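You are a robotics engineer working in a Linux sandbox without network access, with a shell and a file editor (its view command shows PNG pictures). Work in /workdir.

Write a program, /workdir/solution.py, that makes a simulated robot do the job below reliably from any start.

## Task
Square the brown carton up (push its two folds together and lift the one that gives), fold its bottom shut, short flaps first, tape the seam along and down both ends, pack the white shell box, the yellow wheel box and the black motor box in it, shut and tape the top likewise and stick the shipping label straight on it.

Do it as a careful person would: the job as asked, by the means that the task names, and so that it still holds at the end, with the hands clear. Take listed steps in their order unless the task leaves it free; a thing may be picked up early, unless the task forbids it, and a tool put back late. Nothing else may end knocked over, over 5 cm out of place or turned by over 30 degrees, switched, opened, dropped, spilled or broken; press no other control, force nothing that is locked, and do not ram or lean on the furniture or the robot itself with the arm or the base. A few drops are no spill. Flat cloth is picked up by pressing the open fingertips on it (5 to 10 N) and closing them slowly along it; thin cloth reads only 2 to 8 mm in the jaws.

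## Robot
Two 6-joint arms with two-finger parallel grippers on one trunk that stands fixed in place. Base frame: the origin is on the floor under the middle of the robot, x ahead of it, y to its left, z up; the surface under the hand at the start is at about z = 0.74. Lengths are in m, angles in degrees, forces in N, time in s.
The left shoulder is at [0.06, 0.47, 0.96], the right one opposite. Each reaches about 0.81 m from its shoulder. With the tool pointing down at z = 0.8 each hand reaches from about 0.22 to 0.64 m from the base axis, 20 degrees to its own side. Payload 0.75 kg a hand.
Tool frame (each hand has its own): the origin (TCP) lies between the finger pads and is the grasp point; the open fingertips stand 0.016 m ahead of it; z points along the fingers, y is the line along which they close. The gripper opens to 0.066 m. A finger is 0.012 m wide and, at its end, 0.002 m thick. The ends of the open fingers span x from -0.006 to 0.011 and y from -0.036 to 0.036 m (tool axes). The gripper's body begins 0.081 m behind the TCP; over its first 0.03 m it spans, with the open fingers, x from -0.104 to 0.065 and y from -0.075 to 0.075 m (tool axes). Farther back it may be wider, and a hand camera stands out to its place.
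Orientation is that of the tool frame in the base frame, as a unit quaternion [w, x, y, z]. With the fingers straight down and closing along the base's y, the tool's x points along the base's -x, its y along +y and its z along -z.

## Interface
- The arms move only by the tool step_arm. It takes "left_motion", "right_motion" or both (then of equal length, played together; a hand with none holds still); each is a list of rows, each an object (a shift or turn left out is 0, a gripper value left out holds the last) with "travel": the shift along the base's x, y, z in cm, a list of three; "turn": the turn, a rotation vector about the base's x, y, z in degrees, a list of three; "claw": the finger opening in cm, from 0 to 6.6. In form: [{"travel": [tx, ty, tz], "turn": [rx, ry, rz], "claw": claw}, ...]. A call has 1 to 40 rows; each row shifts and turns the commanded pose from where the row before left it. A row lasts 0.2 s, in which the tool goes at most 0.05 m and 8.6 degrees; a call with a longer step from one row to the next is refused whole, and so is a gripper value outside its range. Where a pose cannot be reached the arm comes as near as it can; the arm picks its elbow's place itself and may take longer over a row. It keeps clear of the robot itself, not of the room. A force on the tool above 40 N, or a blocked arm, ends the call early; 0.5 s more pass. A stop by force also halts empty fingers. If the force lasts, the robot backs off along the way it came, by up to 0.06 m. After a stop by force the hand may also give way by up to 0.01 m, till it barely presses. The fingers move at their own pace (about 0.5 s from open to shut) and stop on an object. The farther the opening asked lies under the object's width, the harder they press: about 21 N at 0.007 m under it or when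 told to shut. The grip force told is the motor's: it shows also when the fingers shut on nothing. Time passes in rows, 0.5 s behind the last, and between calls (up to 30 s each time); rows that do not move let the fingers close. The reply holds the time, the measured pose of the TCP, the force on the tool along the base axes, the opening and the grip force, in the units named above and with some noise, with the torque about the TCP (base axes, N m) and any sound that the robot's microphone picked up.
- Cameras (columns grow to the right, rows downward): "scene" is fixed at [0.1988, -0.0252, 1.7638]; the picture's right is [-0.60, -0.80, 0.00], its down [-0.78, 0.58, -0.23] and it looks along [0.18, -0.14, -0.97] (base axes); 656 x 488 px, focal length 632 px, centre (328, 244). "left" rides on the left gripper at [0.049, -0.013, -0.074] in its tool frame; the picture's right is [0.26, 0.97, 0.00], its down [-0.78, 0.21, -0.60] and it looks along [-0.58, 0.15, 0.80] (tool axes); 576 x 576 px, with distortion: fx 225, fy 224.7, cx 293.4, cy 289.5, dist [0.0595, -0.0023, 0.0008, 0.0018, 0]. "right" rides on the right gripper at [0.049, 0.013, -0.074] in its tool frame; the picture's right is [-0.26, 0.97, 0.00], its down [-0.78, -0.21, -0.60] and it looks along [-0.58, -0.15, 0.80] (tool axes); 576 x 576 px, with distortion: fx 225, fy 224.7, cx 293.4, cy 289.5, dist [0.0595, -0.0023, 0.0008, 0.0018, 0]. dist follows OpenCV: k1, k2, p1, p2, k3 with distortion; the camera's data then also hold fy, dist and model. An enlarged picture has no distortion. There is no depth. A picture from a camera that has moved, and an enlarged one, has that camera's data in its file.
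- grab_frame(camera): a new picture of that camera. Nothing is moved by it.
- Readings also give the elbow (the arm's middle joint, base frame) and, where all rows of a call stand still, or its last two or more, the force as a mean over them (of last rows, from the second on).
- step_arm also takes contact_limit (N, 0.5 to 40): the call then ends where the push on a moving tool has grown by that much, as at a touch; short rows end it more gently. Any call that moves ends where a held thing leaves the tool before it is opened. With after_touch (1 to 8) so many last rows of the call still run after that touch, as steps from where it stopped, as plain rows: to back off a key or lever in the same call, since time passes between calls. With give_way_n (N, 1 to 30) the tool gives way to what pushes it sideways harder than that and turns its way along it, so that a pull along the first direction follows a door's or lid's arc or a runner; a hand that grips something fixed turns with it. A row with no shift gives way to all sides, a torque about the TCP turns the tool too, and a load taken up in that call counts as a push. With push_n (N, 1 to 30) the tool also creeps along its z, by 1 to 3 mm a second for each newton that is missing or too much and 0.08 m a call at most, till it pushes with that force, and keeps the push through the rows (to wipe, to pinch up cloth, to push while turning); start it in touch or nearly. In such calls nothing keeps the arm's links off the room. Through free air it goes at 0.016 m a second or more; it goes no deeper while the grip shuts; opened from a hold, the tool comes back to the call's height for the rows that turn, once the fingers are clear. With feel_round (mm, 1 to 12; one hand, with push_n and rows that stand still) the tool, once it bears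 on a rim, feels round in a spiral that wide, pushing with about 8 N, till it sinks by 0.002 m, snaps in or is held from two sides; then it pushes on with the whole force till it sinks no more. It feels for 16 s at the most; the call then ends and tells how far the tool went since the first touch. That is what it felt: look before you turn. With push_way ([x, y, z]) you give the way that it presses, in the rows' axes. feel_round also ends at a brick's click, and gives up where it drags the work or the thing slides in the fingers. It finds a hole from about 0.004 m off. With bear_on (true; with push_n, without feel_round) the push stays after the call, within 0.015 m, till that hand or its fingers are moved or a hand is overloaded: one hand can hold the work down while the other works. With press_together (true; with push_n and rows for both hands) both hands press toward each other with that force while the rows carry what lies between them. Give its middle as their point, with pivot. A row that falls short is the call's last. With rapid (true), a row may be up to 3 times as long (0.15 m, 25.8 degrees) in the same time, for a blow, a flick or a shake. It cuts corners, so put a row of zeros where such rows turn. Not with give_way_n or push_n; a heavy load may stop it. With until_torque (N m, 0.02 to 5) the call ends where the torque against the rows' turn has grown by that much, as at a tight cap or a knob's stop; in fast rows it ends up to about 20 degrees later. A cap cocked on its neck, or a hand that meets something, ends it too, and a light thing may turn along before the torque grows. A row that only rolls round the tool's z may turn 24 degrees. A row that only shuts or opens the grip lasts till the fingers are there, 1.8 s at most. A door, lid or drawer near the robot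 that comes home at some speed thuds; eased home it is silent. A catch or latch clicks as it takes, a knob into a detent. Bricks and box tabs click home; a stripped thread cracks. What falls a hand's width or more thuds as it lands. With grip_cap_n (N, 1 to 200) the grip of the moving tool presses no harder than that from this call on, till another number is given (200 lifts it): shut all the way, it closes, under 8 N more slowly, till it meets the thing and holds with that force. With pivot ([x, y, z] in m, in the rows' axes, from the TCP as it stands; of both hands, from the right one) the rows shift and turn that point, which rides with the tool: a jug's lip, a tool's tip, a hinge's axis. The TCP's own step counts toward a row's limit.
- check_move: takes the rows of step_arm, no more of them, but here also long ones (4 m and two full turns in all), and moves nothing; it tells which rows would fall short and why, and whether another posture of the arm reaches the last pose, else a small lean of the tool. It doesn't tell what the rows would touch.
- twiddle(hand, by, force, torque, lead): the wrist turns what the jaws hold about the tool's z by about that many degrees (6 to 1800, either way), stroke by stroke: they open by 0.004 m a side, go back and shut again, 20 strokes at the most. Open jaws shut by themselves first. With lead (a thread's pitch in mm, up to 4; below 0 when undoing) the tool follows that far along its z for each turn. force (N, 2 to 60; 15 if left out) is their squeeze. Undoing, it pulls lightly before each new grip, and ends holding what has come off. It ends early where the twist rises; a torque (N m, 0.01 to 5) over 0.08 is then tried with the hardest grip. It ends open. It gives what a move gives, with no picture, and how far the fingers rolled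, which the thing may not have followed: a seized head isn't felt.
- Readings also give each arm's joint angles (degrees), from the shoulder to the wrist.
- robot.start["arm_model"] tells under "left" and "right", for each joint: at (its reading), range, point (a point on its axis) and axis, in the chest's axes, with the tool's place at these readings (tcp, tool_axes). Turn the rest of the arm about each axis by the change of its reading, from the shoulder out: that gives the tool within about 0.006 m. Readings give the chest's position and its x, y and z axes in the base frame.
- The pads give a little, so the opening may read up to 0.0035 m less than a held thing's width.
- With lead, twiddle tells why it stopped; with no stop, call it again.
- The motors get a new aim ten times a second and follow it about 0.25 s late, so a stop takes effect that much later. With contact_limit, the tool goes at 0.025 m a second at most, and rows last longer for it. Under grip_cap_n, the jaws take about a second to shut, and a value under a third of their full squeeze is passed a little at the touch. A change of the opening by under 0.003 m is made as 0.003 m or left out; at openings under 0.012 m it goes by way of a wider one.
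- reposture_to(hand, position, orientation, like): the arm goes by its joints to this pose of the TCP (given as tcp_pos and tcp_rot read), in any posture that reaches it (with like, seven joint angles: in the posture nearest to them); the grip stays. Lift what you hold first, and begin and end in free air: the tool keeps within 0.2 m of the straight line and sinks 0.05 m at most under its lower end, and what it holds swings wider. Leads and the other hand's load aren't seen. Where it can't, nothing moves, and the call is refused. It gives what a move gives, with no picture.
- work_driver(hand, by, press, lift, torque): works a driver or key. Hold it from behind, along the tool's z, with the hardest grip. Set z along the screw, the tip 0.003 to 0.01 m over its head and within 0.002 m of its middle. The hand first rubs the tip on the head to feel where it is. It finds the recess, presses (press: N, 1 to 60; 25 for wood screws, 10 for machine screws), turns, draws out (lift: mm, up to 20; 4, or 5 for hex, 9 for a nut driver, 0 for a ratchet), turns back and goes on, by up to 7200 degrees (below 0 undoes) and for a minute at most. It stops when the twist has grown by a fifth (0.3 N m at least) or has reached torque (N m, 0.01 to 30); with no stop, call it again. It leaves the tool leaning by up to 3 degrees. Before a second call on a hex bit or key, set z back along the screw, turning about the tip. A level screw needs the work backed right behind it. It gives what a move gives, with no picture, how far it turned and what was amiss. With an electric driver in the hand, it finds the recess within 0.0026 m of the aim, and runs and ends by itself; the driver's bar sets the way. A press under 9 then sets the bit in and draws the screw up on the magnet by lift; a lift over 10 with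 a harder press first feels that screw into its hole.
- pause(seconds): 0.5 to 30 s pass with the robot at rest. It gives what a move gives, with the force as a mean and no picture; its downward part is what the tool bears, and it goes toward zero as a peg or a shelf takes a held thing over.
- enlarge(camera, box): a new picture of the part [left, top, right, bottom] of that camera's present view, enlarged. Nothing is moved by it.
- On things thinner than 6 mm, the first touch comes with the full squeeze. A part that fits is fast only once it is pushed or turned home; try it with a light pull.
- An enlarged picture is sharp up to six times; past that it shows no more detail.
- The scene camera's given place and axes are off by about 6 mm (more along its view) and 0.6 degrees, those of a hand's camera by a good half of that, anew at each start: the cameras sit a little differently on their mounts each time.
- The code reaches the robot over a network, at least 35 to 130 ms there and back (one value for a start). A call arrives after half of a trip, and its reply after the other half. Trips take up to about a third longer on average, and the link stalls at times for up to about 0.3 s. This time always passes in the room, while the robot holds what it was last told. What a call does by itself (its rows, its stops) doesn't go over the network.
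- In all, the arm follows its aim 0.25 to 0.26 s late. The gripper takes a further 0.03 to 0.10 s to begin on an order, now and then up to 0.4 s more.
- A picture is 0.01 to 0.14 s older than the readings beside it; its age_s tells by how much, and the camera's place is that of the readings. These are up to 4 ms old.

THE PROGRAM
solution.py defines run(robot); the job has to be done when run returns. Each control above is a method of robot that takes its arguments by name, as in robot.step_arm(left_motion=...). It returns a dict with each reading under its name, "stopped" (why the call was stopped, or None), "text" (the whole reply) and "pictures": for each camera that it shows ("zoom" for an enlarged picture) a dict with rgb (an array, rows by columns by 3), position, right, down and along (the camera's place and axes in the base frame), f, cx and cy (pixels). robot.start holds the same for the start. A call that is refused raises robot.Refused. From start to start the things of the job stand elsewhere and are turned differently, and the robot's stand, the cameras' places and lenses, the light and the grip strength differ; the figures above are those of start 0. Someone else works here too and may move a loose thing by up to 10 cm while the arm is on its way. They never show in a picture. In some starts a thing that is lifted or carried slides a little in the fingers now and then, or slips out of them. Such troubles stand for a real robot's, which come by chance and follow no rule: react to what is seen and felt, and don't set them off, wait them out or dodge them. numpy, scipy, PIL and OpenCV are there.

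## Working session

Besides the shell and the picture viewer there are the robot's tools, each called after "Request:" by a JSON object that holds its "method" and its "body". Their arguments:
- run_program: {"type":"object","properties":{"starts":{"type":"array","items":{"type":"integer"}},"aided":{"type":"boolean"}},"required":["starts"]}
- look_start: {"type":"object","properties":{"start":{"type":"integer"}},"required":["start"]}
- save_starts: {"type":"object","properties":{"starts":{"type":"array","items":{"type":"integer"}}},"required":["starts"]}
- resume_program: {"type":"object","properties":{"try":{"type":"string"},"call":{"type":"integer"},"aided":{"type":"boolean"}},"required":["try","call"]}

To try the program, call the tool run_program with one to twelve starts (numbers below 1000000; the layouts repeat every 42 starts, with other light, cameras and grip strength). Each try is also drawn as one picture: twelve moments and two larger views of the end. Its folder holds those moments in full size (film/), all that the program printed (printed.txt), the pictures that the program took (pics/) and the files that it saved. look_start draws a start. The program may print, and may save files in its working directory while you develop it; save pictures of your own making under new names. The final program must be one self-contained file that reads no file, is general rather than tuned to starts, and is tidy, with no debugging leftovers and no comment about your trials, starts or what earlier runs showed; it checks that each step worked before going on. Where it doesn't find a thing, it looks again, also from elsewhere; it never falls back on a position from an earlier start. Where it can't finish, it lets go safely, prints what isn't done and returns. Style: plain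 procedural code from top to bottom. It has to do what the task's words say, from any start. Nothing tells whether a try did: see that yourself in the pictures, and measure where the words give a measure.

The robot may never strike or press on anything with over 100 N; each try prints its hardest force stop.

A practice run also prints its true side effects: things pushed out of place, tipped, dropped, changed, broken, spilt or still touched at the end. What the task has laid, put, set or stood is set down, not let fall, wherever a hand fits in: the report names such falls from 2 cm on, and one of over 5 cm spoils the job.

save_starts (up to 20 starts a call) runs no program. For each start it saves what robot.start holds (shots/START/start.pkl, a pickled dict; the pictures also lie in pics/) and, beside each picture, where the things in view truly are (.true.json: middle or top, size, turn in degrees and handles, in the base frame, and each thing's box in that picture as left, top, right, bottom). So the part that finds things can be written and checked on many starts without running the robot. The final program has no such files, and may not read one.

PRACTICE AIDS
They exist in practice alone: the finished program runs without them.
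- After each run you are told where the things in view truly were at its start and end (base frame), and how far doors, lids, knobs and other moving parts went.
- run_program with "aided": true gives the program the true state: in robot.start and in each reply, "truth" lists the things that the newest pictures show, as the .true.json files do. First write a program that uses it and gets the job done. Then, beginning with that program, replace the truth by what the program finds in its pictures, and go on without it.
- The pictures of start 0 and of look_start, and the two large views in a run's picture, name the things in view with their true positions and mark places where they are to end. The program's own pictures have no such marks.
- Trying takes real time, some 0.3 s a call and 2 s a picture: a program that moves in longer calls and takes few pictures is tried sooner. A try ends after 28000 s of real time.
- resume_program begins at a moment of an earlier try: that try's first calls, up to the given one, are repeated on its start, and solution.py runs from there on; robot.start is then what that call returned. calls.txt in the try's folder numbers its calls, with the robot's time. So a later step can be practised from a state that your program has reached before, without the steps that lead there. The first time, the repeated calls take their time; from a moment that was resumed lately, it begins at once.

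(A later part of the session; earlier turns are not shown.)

```bash
cd /workdir && cat dev/kin.py dev/plan.py dev/close.py dev/find.py
```

```text
SHOULDER = {"left": np.array([0.06, 0.47, 0.96]), "right": np.array([0.06, -0.47, 0.96])}
UPPER_ARM, UPPER_BEND, FOREARM, HAND_LENGTH = 0.3059, 11.15, 0.3, 0.1997
FRICTION = np.array([0.18, 0.8, 0.45, 0.21, 0.28, 0.2])  # degrees by which each joint trails its command
YIELD = np.array([0.25, 0.22, 0.3, 1.3, 0.55, 5.5])  # degrees by which each joint gives per N m
RANGES = np.array([[-175, 175], [-104, 70], [2, 178], [-175, 175], [-105, 126], [-175, 175]], float)


def solve_arm(hand, p, R, flip=False):
    """The six joint angles for a tool pose, or None where the wrist is out of reach."""
    side = 1 if hand == "right" else -1
    d = np.asarray(p) - HAND_LENGTH * R[:, 2] - SHOULDER[hand]
    span = np.linalg.norm(d)
    if not 0.05 < span < UPPER_ARM + FOREARM - 1e-4:
        return None
    pan = math.degrees(math.atan2(d[1], d[0]))
    rise = math.degrees(math.asin(d[2] / span))
    upper = rise + math.degrees(math.acos((UPPER_ARM ** 2 + span ** 2 - FOREARM ** 2) / (2 * UPPER_ARM * span)))
    fore = rise - math.degrees(math.acos((FOREARM ** 2 + span ** 2 - UPPER_ARM ** 2) / (2 * FOREARM * span)))
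    lean = 90 - UPPER_BEND - upper
    M = (rot(UP, pan) @ rot([0, 1, 0], -fore)).T @ R
    bend = math.degrees(math.acos(np.clip(M[0, 2], -1, 1)))
    roll = math.degrees(math.atan2(M[1, 2], -M[2, 2]))
    if flip:
        bend, roll = -bend, roll - math.copysign(180, roll)
    N = (rot([1, 0, 0], roll) @ rot([0, 1, 0], bend)).T @ M
    twist = math.degrees(math.atan2(N[2, 1], N[1, 1]))
    return np.array([side * pan, lean, 90 - fore - lean, side * roll, bend, side * twist])


def within_reach(hand, p, R, span=0.585):
    """The place, drawn in toward the shoulder where it would stretch the arm too far."""
    wrist = p - HAND_LENGTH * R[:, 2] - SHOULDER[hand]
    return p - unit(wrist) * max(0.0, np.linalg.norm(wrist) - span)


def arm_pose(hand, q):
    side = 1 if hand == "right" else -1
    pan = side * q[0]
    upper, fore = math.radians(90 - UPPER_BEND - q[1]), math.radians(90 - q[1] - q[2])
    out = UPPER_ARM * math.cos(upper) + FOREARM * math.cos(fore)
    up = UPPER_ARM * math.sin(upper) + FOREARM * math.sin(fore)
    R = (rot(UP, pan) @ rot([0, 1, 0], -math.degrees(fore)) @ rot([1, 0, 0], side * q[3]) @ rot([0, 1, 0], q[4])
         @ rot([1, 0, 0], side * q[5]) @ rot([0, 1, 0], 90))
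    return SHOULDER[hand] + out * heading(pan) + up * UP + HAND_LENGTH * R[:, 2], R


def exerting(hand, p, R, *loads):
    """The pose to aim at, so that the soft arm stands at this one while it exerts forces at points (tool axes)."""
    q = solve_arm(hand, p, R, flipped(hand))
    if q is None:
        return p, R
    torques = np.zeros(6)
    for joint, step in enumerate(np.eye(6) * 0.01):
        moved, turned = arm_pose(hand, q + step)
        torques[joint] = sum(push @ (moved - p + (turned - R) @ point) for push, point in loads) / math.radians(0.01)
    return arm_pose(hand, q + YIELD * torques)


PLATFORM = {"centre": np.array([-0.02, 0.0, 0.803]), "axes": np.eye(3), "size": np.array([0.4, 1.2, 0.06])}
TABLE = 0.74
REST = {"left": (np.array([0.3, 0.42, 1.1]), slant(0, 10)), "right": (np.array([0.3, -0.42, 1.1]), slant(0, 10))}


def sin(degrees):
    return math.sin(math.radians(degrees))


def cos(degrees):
    return math.cos(math.radians(degrees))


def across(v):
    return np.cross(UP, v)


def level(point, z):
    return np.array([point[0], point[1], z])


def solid(centre, axes, size):
    return {"centre": np.asarray(centre, float), "axes": axes, "size": np.asarray(size, float)}


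def block(xs, ys, zs):
    return np.array([[x, y, z] for z in zs for y in ys for x in xs])


def hand_bodies(width):
    """The gripper's parts, each as eight corners in the tool's axes."""
    bodies = [block((-0.018, 0.018), (-0.077, 0.077), (-0.097, -0.072)),
              block((0.046, 0.072), (-0.026, 0.026), (-0.088, -0.064)),
              block((-0.105, -0.03), (-0.023, 0.023), (-0.15, -0.102)),
              block((-0.035, 0.03), (-0.04, 0.04), (-0.24, -0.097))]
    for side in (1, -1):
        tip, knuckle, root = [block((-half, half), (side * width / 2, side * (width / 2 + thick)), [z]) for half, thick, z
                              in ((0.007, 0.002, 0.016), (0.027, 0.024, -0.044), (0.027, 0.024, -0.072))]
        bodies += [np.vstack([tip, knuckle]), np.vstack([knuckle, root])]
    return bodies


def filled(corners, n=5):
    """Points all through a body of eight corners."""
    ends = np.stack([np.linspace(1, 0, n), np.linspace(0, 1, n)], 1)
    return np.einsum("ia,jb,kc,abcx->ijkx", ends, ends, ends, corners.reshape(2, 2, 2, 3)).reshape(-1, 3)


def distance_to(thing, points):
    outside = np.abs((points - thing["centre"]) @ thing["axes"]) - thing["size"] / 2
    return np.linalg.norm(np.maximum(outside, 0), axis=-1) + np.minimum(outside.max(-1), 0)


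def room(place, things, table=True):
    """The least gap between a hand, at a pose and opening, and these things."""
    p, R, width = place
    points = p + np.vstack([filled(body) for body in hand_bodies(width)]) @ R.T
    return min(points[:, 2].min() - TABLE if table else 1, *(distance_to(thing, points).min() for thing in [PLATFORM, *things]))


def ease(hand, p, R):
    """How well an arm can take a pose: 1 with room to spare, under 0 not at all."""
    q = solve_arm(hand, p, R)
    if q is None:
        return -1.0
    span = np.linalg.norm(p - HAND_LENGTH * R[:, 2] - SHOULDER[hand])
    return min(1.0, (0.595 - span) / 0.04, (min((q - RANGES[:, 0]).min(), (RANGES[:, 1] - q).min()) - 5) / 15,
               (q[4] - 12) / 15)


def others(*names):
    return [thing for name, thing in S["things"].items() if name not in names]


def travel(goals, height=1.0):
    """Takes the hands up, over whatever stands on the table, and down to these poses."""
    def above(hand, p, R, *_):
        return within_reach(hand, level(p, max(p[2], height)), R), R

    rises = {hand: above(hand, *S["aim"][hand]) for hand in goals}
    untrim(*goals)
    claw = {hand: goal[2] for hand, goal in goals.items() if len(goal) > 2}
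    ways = {hand: [rises[hand]] + swing_way(hand, rises[hand], above(hand, *goal)) + [goal[:2]] for hand, goal in goals.items()}
    stopped = follow(ways, claw=claw, speed=0.22, spin=42)
    if not stopped:
        settle(*goals)
    return stopped


def rest(*hands):
    away = {hand: REST[hand] for hand in hands if np.linalg.norm(S["aim"][hand][0] - REST[hand][0]) > 0.01}
    if away:
        travel(away)


LENGTH, WIDTH = 0.1118, 0.0768  # from the carton's middle to its end walls and to its side walls


def fingertip(tip, R, side, width):
    """The tool pose that puts the tip of the finger on the given side at a point."""
    outward = R[:, 1] * np.sign(R[:, 1] @ side)
    return np.asarray(tip) - 0.016 * R[:, 2] - (width / 2 + 0.001) * outward, R, width


def leaning(out, tilt, camera):
    """Fingers one behind the other along out, the hand leaning outward, its camera on the given side."""
    z = -out * math.sin(math.radians(tilt)) - UP * math.cos(math.radians(tilt))
    R = tool_axes(z, out)
    return R if R[:, 0] @ camera > 0 else tool_axes(z, -out)


def flap_way(hinge, out, R, width, angles, radius=0.058, lead=0.006):
    """Poses in which the outer finger's pad folds a flap in by these angles."""
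    way = []
    for angle in angles:
        s, c = math.sin(math.radians(angle)), math.cos(math.radians(angle))
        depth = lead * np.clip(angle / 25, 0, 1) - 0.002
        way.append(fingertip(hinge + radius * (UP * c - out * s) - depth * (UP * s + out * c), R, out, width))
    return way


def lifted(place, by):
    return (place[0] + by, *place[1:])


def crease_short_flaps(rim, seam):
    """Folds both short flaps in at once, so that their pushes cancel; they spring back halfway."""
    out = {"left": -seam, "right": seam}
    R = {hand: leaning(out[hand], tilt, -across(out[hand])) for hand, tilt in (("left", 36), ("right", 20))}

    def way(hand, *angles):
        return flap_way(rim + LENGTH * out[hand] + 0.01 * across(out[hand]) - 0.004 * UP, out[hand], R[hand], 0.04, angles)

    travel({hand: lifted(way(hand, -14)[0], 0.035 * UP) for hand in HANDS}, rim[2] + 0.13)
    follow({hand: way(hand, -14, 0, 15, 30, 45, 60, 75, 90, 100) for hand in HANDS}, speed=0.08)
    settle(*HANDS)
    untrim(*HANDS)
    follow({hand: [lifted(place, 0.004 * UP) for place in way(hand, 80, 60, 45)]
            + [lifted(way(hand, 45)[0], 0.05 * UP + 0.02 * out[hand])] for hand in HANDS})


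def straddling(hand, rim, seam, angle, gap, aside, roll, width=0.066):
    """One fingertip on this hand's short flap, at that flap's angle; the other outside a long flap."""
    inward = seam if hand == "left" else -seam
    radius = np.interp(angle, [65, 90], [0.036, 0.024])
    reach, height = radius * sin(angle) - gap * cos(angle), radius * cos(angle) + gap * sin(angle)
    tip = rim + (reach - LENGTH) * inward + aside * across(inward) + height * UP
    return fingertip(tip, slant(bearing(inward), 50, roll), -UP, width)


def catch_short_flaps(rim, seam):
    """Holds the short flaps down and rolls the hands, so that their other fingers bring the long flaps in over them."""
    def ways(*stages):
        return {hand: [straddling(hand, rim, seam, *stage) for stage in stages] for hand in HANDS}

    swing({hand: lifted(way[0], 0.03 * UP) for hand, way in ways((50, 0.06, 0.037, 15)).items()})
    follow(ways((50, 0.03, 0.037, 15), (50, 0.008, 0.025, 15), (65, 0, 0.024, 18)), speed=0.1)
    lead(ways((80, 0.002, 0.024, 22), (90, 0.003, 0.024, 30), (90, 0.002, 0.024, 38)), gain=0.8 * UP, speed=0.08)
    rolls = ((0.001, 48), (0, 58), (-0.002, 68), (-0.004, 77), (-0.006, 84), (-0.008, 85, 0.058), (-0.009, 85, 0.053))
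    return lead(ways(*[(90, gap, 0.024, *roll) for gap, *roll in rolls]), gain=0.4, speed=0.05, spin=25)


def draw_out(hand, rim, seam):
    inward = seam if hand == "left" else -seam
    place = straddling(hand, rim, seam, 90, 0.007, 0.022, 68)
    untrim(hand)
    if hand == "right":
        S["trim"]["left"] = S["trim"]["left"] * [0.2, 0.2, 1] - 0.004 * UP
        follow({"right": [place], "left": [S["aim"]["left"]]})
    away = fingertip(rim - 0.128 * inward + 0.022 * across(inward) + 0.1 * UP, slant(bearing(inward), 25, 68), -UP, 0.066)
    follow({hand: [place, lifted(place, 0.03 * UP - 0.055 * inward), away]}, speed=0.1)


def fold_long_flap(hand, rim, seam):
    """Folds the long flap on this hand's side down, and goes on pressing it."""
    out = across(seam) if hand == "left" else -across(seam)
    R, shifted, width, sink = {"left": (slant(bearing(seam) - 50, 42), -0.03, 0.066, 0.04),
                               "right": (slant(bearing(seam) + 130, 38), 0.0, 0.004, 0.015)}[hand]

    def at(angle, gap=0.0):
        tip = (rim + shifted * seam + WIDTH * out + 0.002 * UP + 0.056 * (UP * cos(angle) - out * sin(angle))
               + (gap + 0.002) * (out * cos(angle) + UP * sin(angle)))
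        return fingertip(tip, R, out, width)

    swing({hand: lifted(at(20, 0.025), 0.05 * UP)})
    follow({hand: [at(20, 0.02), at(20, 0.005)]})
    stopped = lead({hand: [at(angle) for angle in (30, 45, 60, 75, 90)]}, speed=0.06, gain=0.6)
    S["trim"][hand] = -sink * UP
    return stopped or follow({hand: [at(90)]})


NEAR, WIDE = [0.004, 0.004, 0.002, 2], [0.009, 0.009, 0.002, 5]  # how far a guess may be off in place and bearing
HEIGHTS = {"feeder": 0.075, "gun": 0.029, "white": 0.034, "yellow": 0.015, "black": 0.018}  # of their middles, on the table
BEARINGS = {"feeder": range(-45, 46, 4), "gun": range(-30, 46, 4), "white": range(-90, 90, 4), "yellow": range(-90, 90, 5),
            "black": range(-90, 90, 6)}
LEFT_PART, RIGHT_PART = (np.array([0.43, 0.13, TABLE]), (0.27, 0.3)), (np.array([0.38, -0.4, TABLE]), (0.2, 0.36))
SURE = 0.3  # the least match at which a thing counts as seen


def clearest(shape, x, pics):
    return sorted(pics, key=lambda pic: -len(traced(shape, x, [], pic)[0]))[:5]


def locate(shape, centre, span, yaws, pics):
    """Where within that span of the centre a shape matches the pictures best, and how well."""
    guesses = candidates(shape, centre, span, yaws, pics)
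    return max((fit(shape, x, NEAR, clearest(shape, x, pics)) for x in guesses), key=lambda found: found[1])


def refit(shape, guess, pics, spread=WIDE):
    return fit(shape, fit(shape, guess, spread, pics)[0], np.array(spread) * 0.4, pics)


def accept(name, x, quality):
    if quality > SURE:
        S["things"].update(solids_of(name, x))
    return quality > SURE


def find(name, pics):
    """Measures where a thing lies, in the neighbourhood of its last known place; tells whether it is there."""
    shape, guess = shape_of(name), numbers_of(S["things"][name])
    x, quality = refit(shape, guess, pics)
    if quality < SURE + 0.08:
        yaws = guess[3] + np.array(BEARINGS.get(name, range(-30, 31, 4)))
        x, quality = max((x, quality), locate(shape, guess[:3], (0.12, 0.12), yaws, pics), key=lambda found: found[1])
    return accept(name, x, quality)


def look_over(target, turn):
    """Pictures of a part of the table, from above and from three sides."""
    hand, side = ("left", 130) if target[1] > -0.1 else ("right", -130)
    rest(*HANDS)
    return [sight("scene")] + [look(target, 0.38, 28, 1.08, **{hand: side + turn + step})[0] for step in (-60, 0, 60)]


def search(name, pics=None):
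    """Looks for a thing all over its part of the table, and again from elsewhere till it is found."""
    centre, span = RIGHT_PART if name == "gun" else LEFT_PART
    for offset, turn in ((0, 0), (0.14, 30), (-0.14, -30), (0, 60)):
        pics = pics or look_over(centre + offset * heading(90), turn)
        if accept(name, *locate(shape_of(name), centre + HEIGHTS[name] * UP, span, BEARINGS[name], pics)):
            return
        pics = None
    raise Trouble(f"the {name} can't be found")


def fit_carton(guess, pics):
    """The carton's state, near a guess of it, that matches the pictures best; and how well it does."""
    shape, spread = carton_shape(guess), np.array([0.018, 0.018, 0.003, 6, 5, *np.where(guess["flaps"] < 89, 7, 2)])
    if guess["shear"] < 10:
        spread[4:] = 1
    x, quality = refit(shape, carton_numbers(guess), clearest(shape, carton_numbers(guess), pics), spread)
    return carton_from(x, guess["lying"], guess["far"]), quality


def find_carton(guesses, pics, span=(0.12, 0.12)):
    """Measures how the carton stands, which one of the guesses tells roughly, likeliest first; tells whether it was found."""
    doubts = [0] + [0.03] * len(guesses[1:])
    found = [(*fit_carton(guess, pics), doubt) for guess, doubt in zip(guesses, doubts)]
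    sure = 0.32 if min(guess["shear"] for guess in guesses) < 10 else 0.255
    for guess, doubt in zip(guesses, doubts):
        if max(quality - doubt for _, quality, doubt in found) < sure + 0.04:
            numbers = carton_numbers(guess)
            x, _ = locate(carton_shape(guess), numbers[:3], span, numbers[3] + np.arange(-42, 43, 3), pics)
            found.append((*fit_carton(carton_from(np.r_[x, numbers[4:]], guess["lying"], guess["far"]), pics), doubt))
    carton, quality, _ = max(found, key=lambda one: one[1] - one[2])
    if quality > sure:
        S["carton"] = carton
    return quality > sure


def look_at_carton(carton, turn, hands=HANDS):
    middle = carton["middle"]
    view = (middle, 0.36, 32, 1.0) if carton["lying"] else (middle + 0.0505 * UP, 0.3, 42, middle[2] + 0.19)
    return look(*view, **{hand: 90 + turn if hand == "left" else -90 - turn for hand in hands})


def spot_carton(*guesses, hands=HANDS):
    """Looks at the carton, and again from elsewhere; tells whether it was found in one of these states."""
    pics = []
    for turn in (20 * guesses[0]["lying"], 55, -30):
        pics += look_at_carton(guesses[0], turn, hands)
        if len(pics) > 1 and find_carton(guesses, pics):
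            return True
    return False


def see_carton(*guesses):
    """The carton, found as it was or in one of these states: where it is expected, or else anywhere."""
    guesses = guesses or [S["carton"]]
    for turn in (0, 40):
        if spot_carton(*guesses) or find_carton(guesses, look_over(guesses[0]["middle"], turn), (0.2, 0.2)):
            return S["carton"]
    raise Trouble("the carton can't be found")


def expected(**changes):
    return {**S["carton"], **changes}


def standing():
    """The middle of the standing carton's rim, and the way that its seam runs."""
    return S["carton"]["middle"] + 0.0505 * UP, S["carton"]["axes"][:, 0]


def tape_seen(pics):
    """Whether a more orange band runs along the seam and down both ends."""
    (rim, seam), bodies = standing(), wired(carton_boards(S["carton"]))[1]
    spots = [(x, 0.005) for x in (-0.09, -0.045, 0, 0.045, 0.09)] + [(-0.116, -0.03), (0.116, -0.03)]
    contrast = np.zeros(len(spots))
    for (k, (x, height)), pic in itertools.product(enumerate(spots), pics):
        points = rim + x * seam + height * UP + np.outer([-0.05, -0.009, 0.009, 0.05], across(seam))
        pixels = np.float32(project(pic, points))[None]
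        if cv2.remap(pic["mask"], pixels, None, cv2.INTER_NEAREST).all() and not hidden(pic["position"], points, bodies).any():
            colours = np.log(cv2.remap(cv2.blur(pic["rgb"], (3, 3)), pixels, None, cv2.INTER_LINEAR)[0] + 10.0)
            orange = colours[:, 0] - colours[:, 2]
            contrast[k] = max(contrast[k], orange[1:3].min() - orange[[0, 3]].mean())
    S["contrast"] = contrast
    return contrast.min() > 0.08


def see_gun():
    """Measures how the gun sits in the right hand; tells whether it was seen there."""
    (p, R), (handle, axes) = pose("right"), S["gun"]

    def seated(x):
        turned = from_rotvec(x[3:]) @ axes
        return handle + x[:3] + 0.05 * (axes - turned)[:, 0], turned

    def shape(x):
        return gun_shape(p + R @ seated(x)[0], R @ seated(x)[1])

    pic = sight("right")
    for wider in (1, 2, 3):
        x, quality = refit(shape, np.zeros(6), [pic], wider * np.array([0.004, 0.0015, 0.004, 2, 3, 3]))
        if quality > SURE:
            S["gun"] = seated(x)
            return True
    return False
```

```bash
cd /workdir && cat dev/fit.py dev/shapes.py dev/look.py dev/label.py dev/flip.py dev/pack.py
```

```text
TURNS = 12  # directions in which edges are told apart
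CUBE_EDGES = np.array([(i, i | bit) for i in range(8) for bit in (1, 2, 4) if not i & bit])
PLAIN = 51  # of 255: what a place without an edge scores on the whole
DICE = np.random.default_rng(0)


def corners(thing):
    return thing["centre"] + block(*[(-half, half) for half in thing["size"] / 2]) @ thing["axes"].T


def wired(solids, behind=()):
    """A shape: the edges of these solids, and the bodies that may hide them."""
    bodies = np.array([corners(thing) for thing in solids])
    return bodies[:, CUBE_EDGES].reshape(-1, 2, 3), np.array([*bodies, *behind])


def hidden(eye, points, bodies):
    sides = bodies[:, [1, 2, 4]] - bodies[:, :1]
    inverse, margin = np.linalg.inv(sides), 0.0004 / np.linalg.norm(sides, axis=2)
    start = np.einsum("ni,nij->nj", eye - bodies[:, 0], inverse)
    way = np.float32(inverse.transpose(2, 0, 1)) @ np.float32(points - eye).T + 1e-9
    one, two = [np.float32(face - start).T[..., None] / way for face in (margin, 1 - margin)]
    enter, leave = np.minimum(one, two).max(0), np.maximum(one, two).min(0)
    return ((enter < np.minimum(leave, 1)) & (leave > 0)).any(0)


def edge_maps(pic):
    """How much each pixel looks like a straight edge, for each direction: sharp, and blurred in two steps."""
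    if "edges" not in pic:
        light = np.log(pic["rgb"].astype(np.float32) + 15) @ np.complex64([0.3 + 0.8j, 0.5 + 0.4j, 0.2 - 1.2j])
        waves = fft.fft2(np.pad(light, 12, "edge"))
        v, u = np.meshgrid(*[np.float32(2 * np.pi * fft.fftfreq(n)) for n in waves.shape], indexing="ij", sparse=True)
        steps = []
        for angle in np.arange(TURNS) * 180 / TURNS:
            along, aside = u * cos(angle) + v * sin(angle), v * cos(angle) - u * sin(angle)
            kernel = aside * np.exp(-0.5 * np.minimum((3.2 * along) ** 2 + (0.85 * aside) ** 2, 30))
            steps.append(np.abs(fft.ifft2(waves * kernel))[12:-12, 12:-12])
        around = np.sqrt(cv2.GaussianBlur(sum(step ** 2 for step in steps) / TURNS, (0, 0), 2.5) + 0.004 ** 2)
        free = cv2.erode(pic["mask"], np.ones((5, 5), np.uint8)) > 0
        sharp = np.vstack([np.uint8(np.where(free, np.minimum(85 * step / around, 255), PLAIN)) for step in steps])
        pic["edges"] = [sharp] + [cv2.GaussianBlur(sharp, (0, 0), blur) for blur in (1.2, 2.5)]
    return pic["edges"]


def traced(shape, x, spread, pic):
    """Pixels along the shape's visible edges, how they move with its numbers, and where their direction's map begins."""
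    edges, bodies = shape(x)
    lengths = np.linalg.norm(np.diff(project(pic, edges), axis=1)[:, 0], axis=1)
    counts = np.where(np.linalg.norm(edges[:, 1] - edges[:, 0], axis=1) > 0.00355, np.minimum(lengths / 5 + 1, 60), 0).astype(int)
    which = np.repeat(np.arange(len(edges)), counts)
    share = ((np.arange(len(which)) - (np.cumsum(counts) - counts)[which] + 0.5) / counts[which])[:, None]

    def points(edges, onward=0.0):
        return edges[which, 0] + (share + onward) * (edges[which, 1] - edges[which, 0])

    pixels, (height, width) = project(pic, points(edges)), pic["mask"].shape
    seen = ((pixels > 2) & (pixels < [width - 2, height - 2])).all(1)
    seen[seen] = pic["mask"][tuple(pixels[seen, ::-1].astype(int).T)] > 0
    seen[seen] = ~hidden(pic["position"], points(edges)[seen], bodies)
    which, share, pixels = which[seen], share[seen], pixels[seen]
    slopes = np.zeros((len(spread), *pixels.shape))
    for k, step in enumerate(np.diag(spread)):
        slopes[k] = (project(pic, points(shape(x + 0.1 * step)[0])) - pixels) / 0.1
    du, dv = (project(pic, points(edges, 0.01)) - pixels).T
    return pixels - 0.5, slopes, np.round(np.arctan2(dv, du) / np.pi * TURNS) % TURNS * height


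def agreement(trace, pic, blur, steps):
    """For each step in the shape's numbers: how much of an edge there is at the traced pixels in all."""
    pixels, slopes, first_row = trace
    if not len(pixels):
        return np.zeros(len(steps))
    u, v = [np.float32(pixels[:, k]) + np.float32(steps) @ np.float32(slopes[..., k]) for k in (0, 1)]
    v = np.float32(first_row) + np.clip(v, 0, len(pic["mask"]) - 1)
    found = cv2.remap(edge_maps(pic)[blur], u, v, cv2.INTER_LINEAR, borderValue=PLAIN)
    return (found.sum(1, dtype=float) - PLAIN * len(pixels)) / 255


def fit(shape, guess, spread, pics):
    """The numbers, near the guess, with which a shape's edges match the pictures best; and how well they do, up to 1."""
    guess, spread = np.array(guess, float), np.array(spread, float)
    x = guess
    for scale, blur in ((1, 2), (0.4, 1), (0.15, 0)):
        traces = [traced(shape, x, spread, pic) for pic in pics]
        count = sum(len(trace[0]) for trace in traces) + 20

        def worth(steps):
            found = sum(agreement(trace, pic, blur, steps) for trace, pic in zip(traces, pics))
            return found / count - 0.002 * np.sum((steps + (x - guess) / spread) ** 2, axis=1)

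        steps = DICE.normal(size=(1500 if scale == 1 else 200, len(x))) * scale
        steps[0] = 0
        for shrink in 0.6 ** np.arange(1, 9):
            best = steps[np.argsort(-worth(steps))[:20]]
            mixed = DICE.choice(best[:8], 200) + 0.6 * (DICE.choice(best, 200) - DICE.choice(best, 200))
            jumps = DICE.normal(size=mixed.shape) * scale * np.where(DICE.random(mixed.shape) < 0.7 / len(x), 1, 0.2 * shrink)
            steps = np.vstack([best, mixed + jumps])
        quality, x = worth(best[:1])[0], x + best[0] * spread
    return x, quality


def match(shape, x, pics, blur=0):
    """How much of an edge the pictures show along a shape's visible edges, and at how many pixels it was looked for."""
    traces = [traced(shape, x, [], pic) for pic in pics]
    return sum(agreement(trace, pic, blur, np.zeros((1, 0)))[0] for trace, pic in zip(traces, pics)), sum(len(t[0]) for t in traces)


def plan_view(pics, centre, span):
    """The pictures laid over each other, as seen from far above; what lies at the centre's height is sharp."""
    size = np.round(np.array(span) / 0.001).astype(int)
    plan = {"position": centre + 100 * UP, "right": heading(0), "down": heading(-90), "along": -UP, "f": 100 / 0.002,
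            "cx": size[0] / 2, "cy": size[1] / 2}
    points = on_level(plan, np.stack(np.meshgrid(*map(np.arange, size)), -1) + 0.5, centre[2])
    total, weights = 0, 0.001
    for pic in pics:
        pixels, offset = np.float32(project(pic, points) - 0.5), pic["position"] - points
        free = cv2.erode(cv2.remap(pic["mask"], pixels, None, cv2.INTER_NEAREST), np.ones((9, 9), np.uint8))
        weight = cv2.blur(free, (9, 9)) * np.sqrt(pic["f"]) * np.maximum(offset[..., 2], 0) ** 2 / np.linalg.norm(offset, axis=-1) ** 3
        total, weights = total + weight[..., None] * cv2.remap(pic["rgb"], pixels, None, cv2.INTER_LINEAR), weights + weight
    return {**plan, "rgb": total / weights[..., None], "mask": np.uint8(weights > 500)}


def candidates(shape, centre, span, yaws, pics):
    """The likeliest places and bearings of a shape within this span of the centre."""
    points = shape([*centre, 0])[0].reshape(-1, 3)
    margin = np.linalg.norm((points - centre)[:, :2], axis=1).max()
    plan = plan_view(pics, level(centre, points[:, 2].max() - 0.002), np.add(span, margin))
    steps = np.array(list(itertools.product(*[np.arange(-half, half, 0.004) for half in span])))
    scores = []
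    for yaw in yaws:
        pixels, slopes, rows = traced(lambda xy: shape([*xy, centre[2], yaw]), centre[:2], [1, 1], plan)
        lengthwise = rows == round(-yaw / 180 * TURNS) % TURNS * len(plan["mask"])
        means = [agreement((pixels[part], slopes[:, part], rows[part]), plan, 1, steps) / (part.sum() + 1) for part in (lengthwise, ~lengthwise)]
        scores.append(np.minimum(*means) + 0.25 * sum(means))
    scores = np.array(scores)
    best, found = scores.max(0), []
    for _ in range(5):
        k = best.argmax()
        found.append([*(centre[:2] + steps[k]), centre[2], yaws[scores[:, k].argmax()]])
        best[np.linalg.norm(steps - steps[k], axis=1) < 0.015] = -1
    return found


BOARD = 0.0035
# how far the two short flaps and the two long flaps are folded in
OPEN, CREASED, CAUGHT, SHUT = np.array([[0.0, 0, 0, 0], [57, 57, 0, 0], [85, 85, 35, 35], [90, 90, 90, 90]])
LABEL = np.array([0.09, 0.06, 0.0002])


def carton_from(x, lying, far):
    """A carton's state from its place, its bearing, the angle between its walls and the angles of the flaps at one end."""
    return {"middle": np.array(x[:3]) + lying * 0.075 * sin(x[4]) * UP, "axes": rot(UP, x[3]) @ rot([1, 0, 0], 90 * lying),
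            "shear": x[4], "flaps": np.array(x[5:9]), "lying": lying, "far": far}


def carton_numbers(carton):
    """The numbers of a carton that rests on the table."""
    height = BOARD if carton["lying"] else 0.0515 + 0.075 * cos(carton["far"][0])
    return np.r_[carton["middle"][:2], TABLE + height, bearing(carton["axes"][:, 0]), carton["shear"], carton["flaps"]]


def carton_boards(carton):
    ways = np.array([[1.0, 0, 0], heading(carton["shear"])])
    parts = []
    for k, (side, way, width, half, gap) in enumerate(2 * [(0.11 * ways[0], ways[1], 0.15, 0.047, 0.008)]
                                                      + 2 * [(0.075 * ways[1], -ways[0], 0.22, 0.0512, 0.0055)]):
        out = (-1) ** k * np.array([way[1], -way[0], 0])
        middle = (-1) ** k * side + BOARD / 2 * out
        parts.append((middle, [way, out, UP], (width, BOARD, 2 * half)))
        for end, angle in ((UP, carton["flaps"][k]), (-UP, carton["far"][k])):
            onward, face = cos(angle) * end - sin(angle) * out, cos(angle) * out + sin(angle) * end
            parts.append((middle + half * end + 0.038 * onward, [way, face, onward], (width - gap, BOARD, 0.076)))
    return [solid(carton["middle"] + carton["axes"] @ centre, carton["axes"] @ np.transpose(axes), size) for centre, axes, size in parts]


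def carton_shape(carton):
    """The carton's shape from its numbers; those left out stay as they are."""
    numbers, behind = carton_numbers(carton), [corners(thing) for thing in others()]
    return lambda x: wired(carton_boards(carton_from(np.r_[x, numbers[len(x):]], carton["lying"], carton["far"])), behind)


def gun_shape(handle, axes):
    """The gun's handle, and the rings on its roll."""
    edges, bodies = wired([solid(handle + 0.005 * axes[:, 0], axes, (0.1275, 0.0216, 0.026))])
    circle = np.array([heading(angle) for angle in range(0, 361, 10)])
    rings = [handle + ([0.1295, 0.0265, height] + radius * arc) @ axes.T for radius, height, arc in (
        (0.0546, 0.024, circle), (0.038, 0.024, circle), (0.0367, 0.024, circle), (0.014, 0.0285, circle[::2]),
        (0.0546, -0.024, circle[17:21]))]
    return np.vstack([edges] + [np.stack([ring[:-1], ring[1:]], 1) for ring in rings]), bodies


def solids_of(name, x):
    """The room that a thing takes up, by parts. The feeder's place is that of its label, the gun's that of its handle."""
    origin, axes = np.array(x[:3]), rot(UP, x[3])
    parts = {"feeder": {"feeder": ((0, 0, 0), LABEL), "housing": ((0.0425, 0, -0.0385), (0.108, 0.118, 0.073))},
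             "gun": {"gun": ((0, 0, 0), (0.14, 0.024, 0.03)), "roll": ((0.1295, 0.0265, 0), (0.1, 0.1, 0.058))}}
    return {part: solid(origin + axes @ offset, axes, size)
            for part, (offset, size) in parts.get(name, {name: ((0, 0, 0), BOX_SIZES.get(name, LABEL))}).items()}


def shape_of(name):
    """A thing's shape from its place and bearing."""
    if name == "gun":
        return lambda x: gun_shape(np.array(x[:3]), rot(UP, x[3]))
    behind = [corners(board) for board in carton_boards(S["carton"])] if "carton" in S and name != "label" else []
    return lambda x: wired(solids_of(name, x).values(), behind)


def numbers_of(thing):
    return np.r_[thing["centre"], bearing(thing["axes"][:, 0])]


CAMERA = np.array([0.049, 0.0, -0.074])  # in the tool's axes


def viewpoint(hand, target, side, distance, slope):
    """A pose from which the hand's camera sees a point clear of the fingers, from about that bearing."""
    def pose_from(turn, flatter):
        R = slant(side + turn + 180, slope + flatter - 12)
        return target + distance * (sin(slope + flatter) * heading(side + turn) + cos(slope + flatter) * UP) - R @ CAMERA, R, 0.066

    def worth(choice):
        return min(0.6, ease(hand, *pose_from(*choice)[:2])) - abs(choice[0]) / 200 - choice[1] / 80

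    return pose_from(*max(itertools.product(range(-180, 180, 10), (0, 8, 16, 24)), key=worth))


def sight(camera):
    """A new picture, with a mask of what the robot doesn't hide in it."""
    pic = picture(camera)
    return {**pic, "mask": free_of(pic, robot_outlines(camera))}


def robot_outlines(camera):
    outlines = [] if camera == "scene" else finger_outlines(camera)
    for hand in set(HANDS) - {camera}:
        p, R = pose(hand)
        outlines += [p + (1.1 * body - 0.1 * body.mean(0)) @ R.T for body in hand_bodies(opening(hand))]
        knots = [p - HAND_LENGTH * R[:, 2], np.array(S["last"][hand + "_elbow"]), SHOULDER[hand]]
        cube = block(*[(-0.045, 0.045)] * 3)
        outlines += [np.vstack([one + cube, two + cube]) for one, two in zip(knots, knots[1:])]
    return outlines


def look(target, distance, slope=42, height=1.05, **sides):
    """Pictures of a point, taken by these hands from these bearings."""
    travel({hand: viewpoint(hand, target, side, distance, slope) for hand, side in sides.items()}, height)
    return [sight(hand) for hand in sides]


PINCH = 0.011  # how much of the label's length the fingers take


def take_label(label):
    """Pinches the end of the label that stands out of the feeder, and peels it off."""
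    ahead = label["axes"][:, 0]
    R = pitched(25, ahead)
    p = label["centre"] - (LABEL[0] / 2 - PINCH) * ahead - R @ TIP
    reach("left", p - 0.025 * ahead, R)
    go("left", p, speed=0.05)
    settle("left")
    grip("left", 0.0)
    follow({"left": [(p - back * ahead + up * UP, R) for back, up in ((0.003, 0.012), (0.012, 0.03), (0.025, 0.05), (0.04, 0.07))]},
           speed=0.03)


def lay_label(middle, seam, askew):
    """Lowers the hanging label onto the carton, far end first, and lets go once the other hand holds it down."""
    def at(x, z, pitch):
        R = pitched(pitch, rot(UP, -askew) @ seam)
        return middle + x * seam + z * UP - R @ TIP, R

    travel({"left": at(-0.022, 0.07, 25)}, middle[2] + 0.09)
    lead({"left": [at(-0.022, 0.045, 25), at(-0.028, 0.03, 27), at(-0.033, 0.015, 32), at(-0.035, 0.005, 36)]}, speed=0.03)
    travel({"right": (*dabbing(middle, seam, 0.02, 0, 0.03), 0.0)}, middle[2] + 0.1)
    follow({"right": [dabbing(middle, seam, 0.02, 0, 0.003), dabbing(middle, seam, 0.02, 0)]}, speed=0.04)
    grip("left", 0.008)
    follow({"left": [at(-0.052, 0.011, 36), at(-0.08, 0.06, 30)]}, speed=0.04)


def dabbing(middle, seam, x, aside, up=0.0):
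    """The right hand with its fingertips over the label, or pressing on it."""
    R = slant(bearing(-seam) - 25, 25)
    return pushing("right", middle + x * seam + aside * across(seam) + (up + 0.002) * UP, R, (0 if up else -5) * UP)


def press_label(middle, seam):
    """Presses the label down all over; a stroke would drag the light carton along."""
    spots = [(x, aside) for aside in (0, 0.019, -0.019) for x in np.linspace(0.038, -0.038, 7)]
    travel({"right": (*dabbing(middle, seam, *spots[0], 0.03), 0.0)}, middle[2] + 0.1)
    follow({"right": [dabbing(middle, seam, *spot, up) for spot in spots for up in (0.012, 0.004, 0, 0, 0, 0.012, 0.012)]})


def clasping(axle, seam, gap=0.0, squeeze=0.0, roll=0.0, lift=0.5):
    """Both hands with the tips of their shut fingers on the carton's end walls, leaning toward the robot by roll."""
    return {hand: pushing(hand, axle + (0.115 + gap) * out, rot(seam, roll) @ leaning(out, 43, across(seam)), lift * UP - squeeze * out)
            for hand, out in zip(HANDS, (-seam, seam))}


def both(*stages):
    return {hand: [stage[hand] for stage in stages] for hand in HANDS}


def clasp(axle, seam, roll=0.0):
    travel({hand: (*place, 0.0) for hand, place in clasping(axle + 0.02 * UP, seam, 0.03, 0, roll).items()}, 1.02)
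    swing(clasping(axle, seam, 0.012, 0, roll))
    follow(both(clasping(axle, seam, 0, 3, roll), clasping(axle, seam, 0, 10, roll)), speed=0.04)


def unclasp(axle, seam):
    follow(both(clasping(axle, seam), clasping(axle, seam, 0.02), clasping(axle + 0.1 * UP, seam, 0.03)))


def lay_over(middle, seam, goal):
    """Lifts the carton and tilts it away from the robot, then rolls it over its lowest edge onto its side."""
    turned = heading(SEAM)
    axle = level(middle - 0.025 * across(seam), TABLE + 0.148)

    def stage(onward, height, lift):
        return clasping(level(goal + onward * across(turned), TABLE + height), turned, 0, 10, 0, lift)

    clasp(axle, seam, 40)
    follow(both(clasping(axle + 0.02 * UP, seam, 0, 10, 32), stage(-0.06, 0.195, 0.5)), speed=0.03, spin=15)
    follow(both(stage(-0.06, 0.178, -1), stage(-0.02, 0.174, -1.5), stage(0.018, 0.16, -1.5), stage(0.025, 0.13, -1), stage(0.022, 0.102, 0)),
           speed=0.03)
    unclasp(level(goal + 0.022 * across(turned), TABLE + 0.104), turned)


FLOOR = TABLE + 0.008  # of the upright carton
BERTHS = {"black": (0.057, 0.03, 14), "yellow": (-0.043, 0.033, 14), "white": (0.0, -0.023, -8)}  # along, aside, lean


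def astride(rim, seam, finger, *stages):
    """Both hands astride the long flaps, with the tip of the outer (1) or inner (-1) finger so far out and up from the crease."""
    ways = {}
    for hand, out, R in (("left", across(seam), slant(bearing(seam), 32)), ("right", -across(seam), slant(bearing(-seam), 30, 180))):
        ways[hand] = [fingertip(rim - 0.025 * seam + (WIDTH + aside) * out + up * UP, R, finger * out, width) for aside, up, width in stages]
    return ways


def spread_flaps(rim, seam):
    """Bends both long flaps outward at once, to make room for the hand."""
    def arc(*angles):
        return astride(rim, seam, -1, *[(0.06 * sin(angle), 0.06 * cos(angle), 0.044) for angle in angles])

    travel({hand: lifted(way[0], 0.035 * UP) for hand, way in arc(-12).items()}, rim[2] + 0.13)
    follow(arc(-12, 0, 20, 40, 60, 80, 100), speed=0.08)
    follow({hand: way + [lifted(way[-1], 0.06 * UP)] for hand, way in arc(70, 45, 30).items()})


def raise_flaps(rim, seam):
    """Brings the long flaps upright again."""
    def ways(*stages):
        return astride(rim, seam, 1, *stages)

    travel({hand: way[0] for hand, way in ways((0.076, 0.09, 0.066)).items()}, rim[2] + 0.13)
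    follow(ways((0.076, 0.033, 0.066), (0.05, 0.043, 0.06), (0.028, 0.054, 0.048), (0.005, 0.06, 0.036)), speed=0.08)
    lead(ways(*[(-0.014, 0.06, 0.03)] * 3), speed=0.08)
    untrim(*HANDS)
    follow(ways((0.014, 0.062, 0.03), (0.014, 0.12, 0.03)))


def boards(rim, seam, spread):
    """The walls and top flaps of the open carton, thickened outward."""
    parts = []
    for out, half, length, angle in ((seam, LENGTH, 0.15, -3), (-seam, LENGTH, 0.15, -3),
                                     (across(seam), WIDTH, 0.22, spread), (-across(seam), WIDTH, 0.22, spread)):
        wall = np.column_stack([across(out), -out, UP])
        flap = rot(across(out), angle) @ wall
        parts += [solid(rim + half * out + axes @ [0, -0.03, up], axes, (length, 0.0635, height))
                  for axes, up, height in ((wall, -0.05, 0.1), (flap, 0.038, 0.076))]
    return parts


def berths(name, rim, seam):
    """How a box is to land in the carton, either way round; it leans a little, which keeps the hand off the side wall."""
    along, aside, lean = BERTHS[name]
    size = BOX_SIZES[name]
    centre = level(rim + along * seam + aside * across(seam), FLOOR + (size[2] * cos(lean) + size[1] * abs(sin(lean))) / 2)
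    return [solid(centre, rot(seam, lean) @ rot(UP, bearing(seam) + turn), size) for turn in (0, 180)]
```

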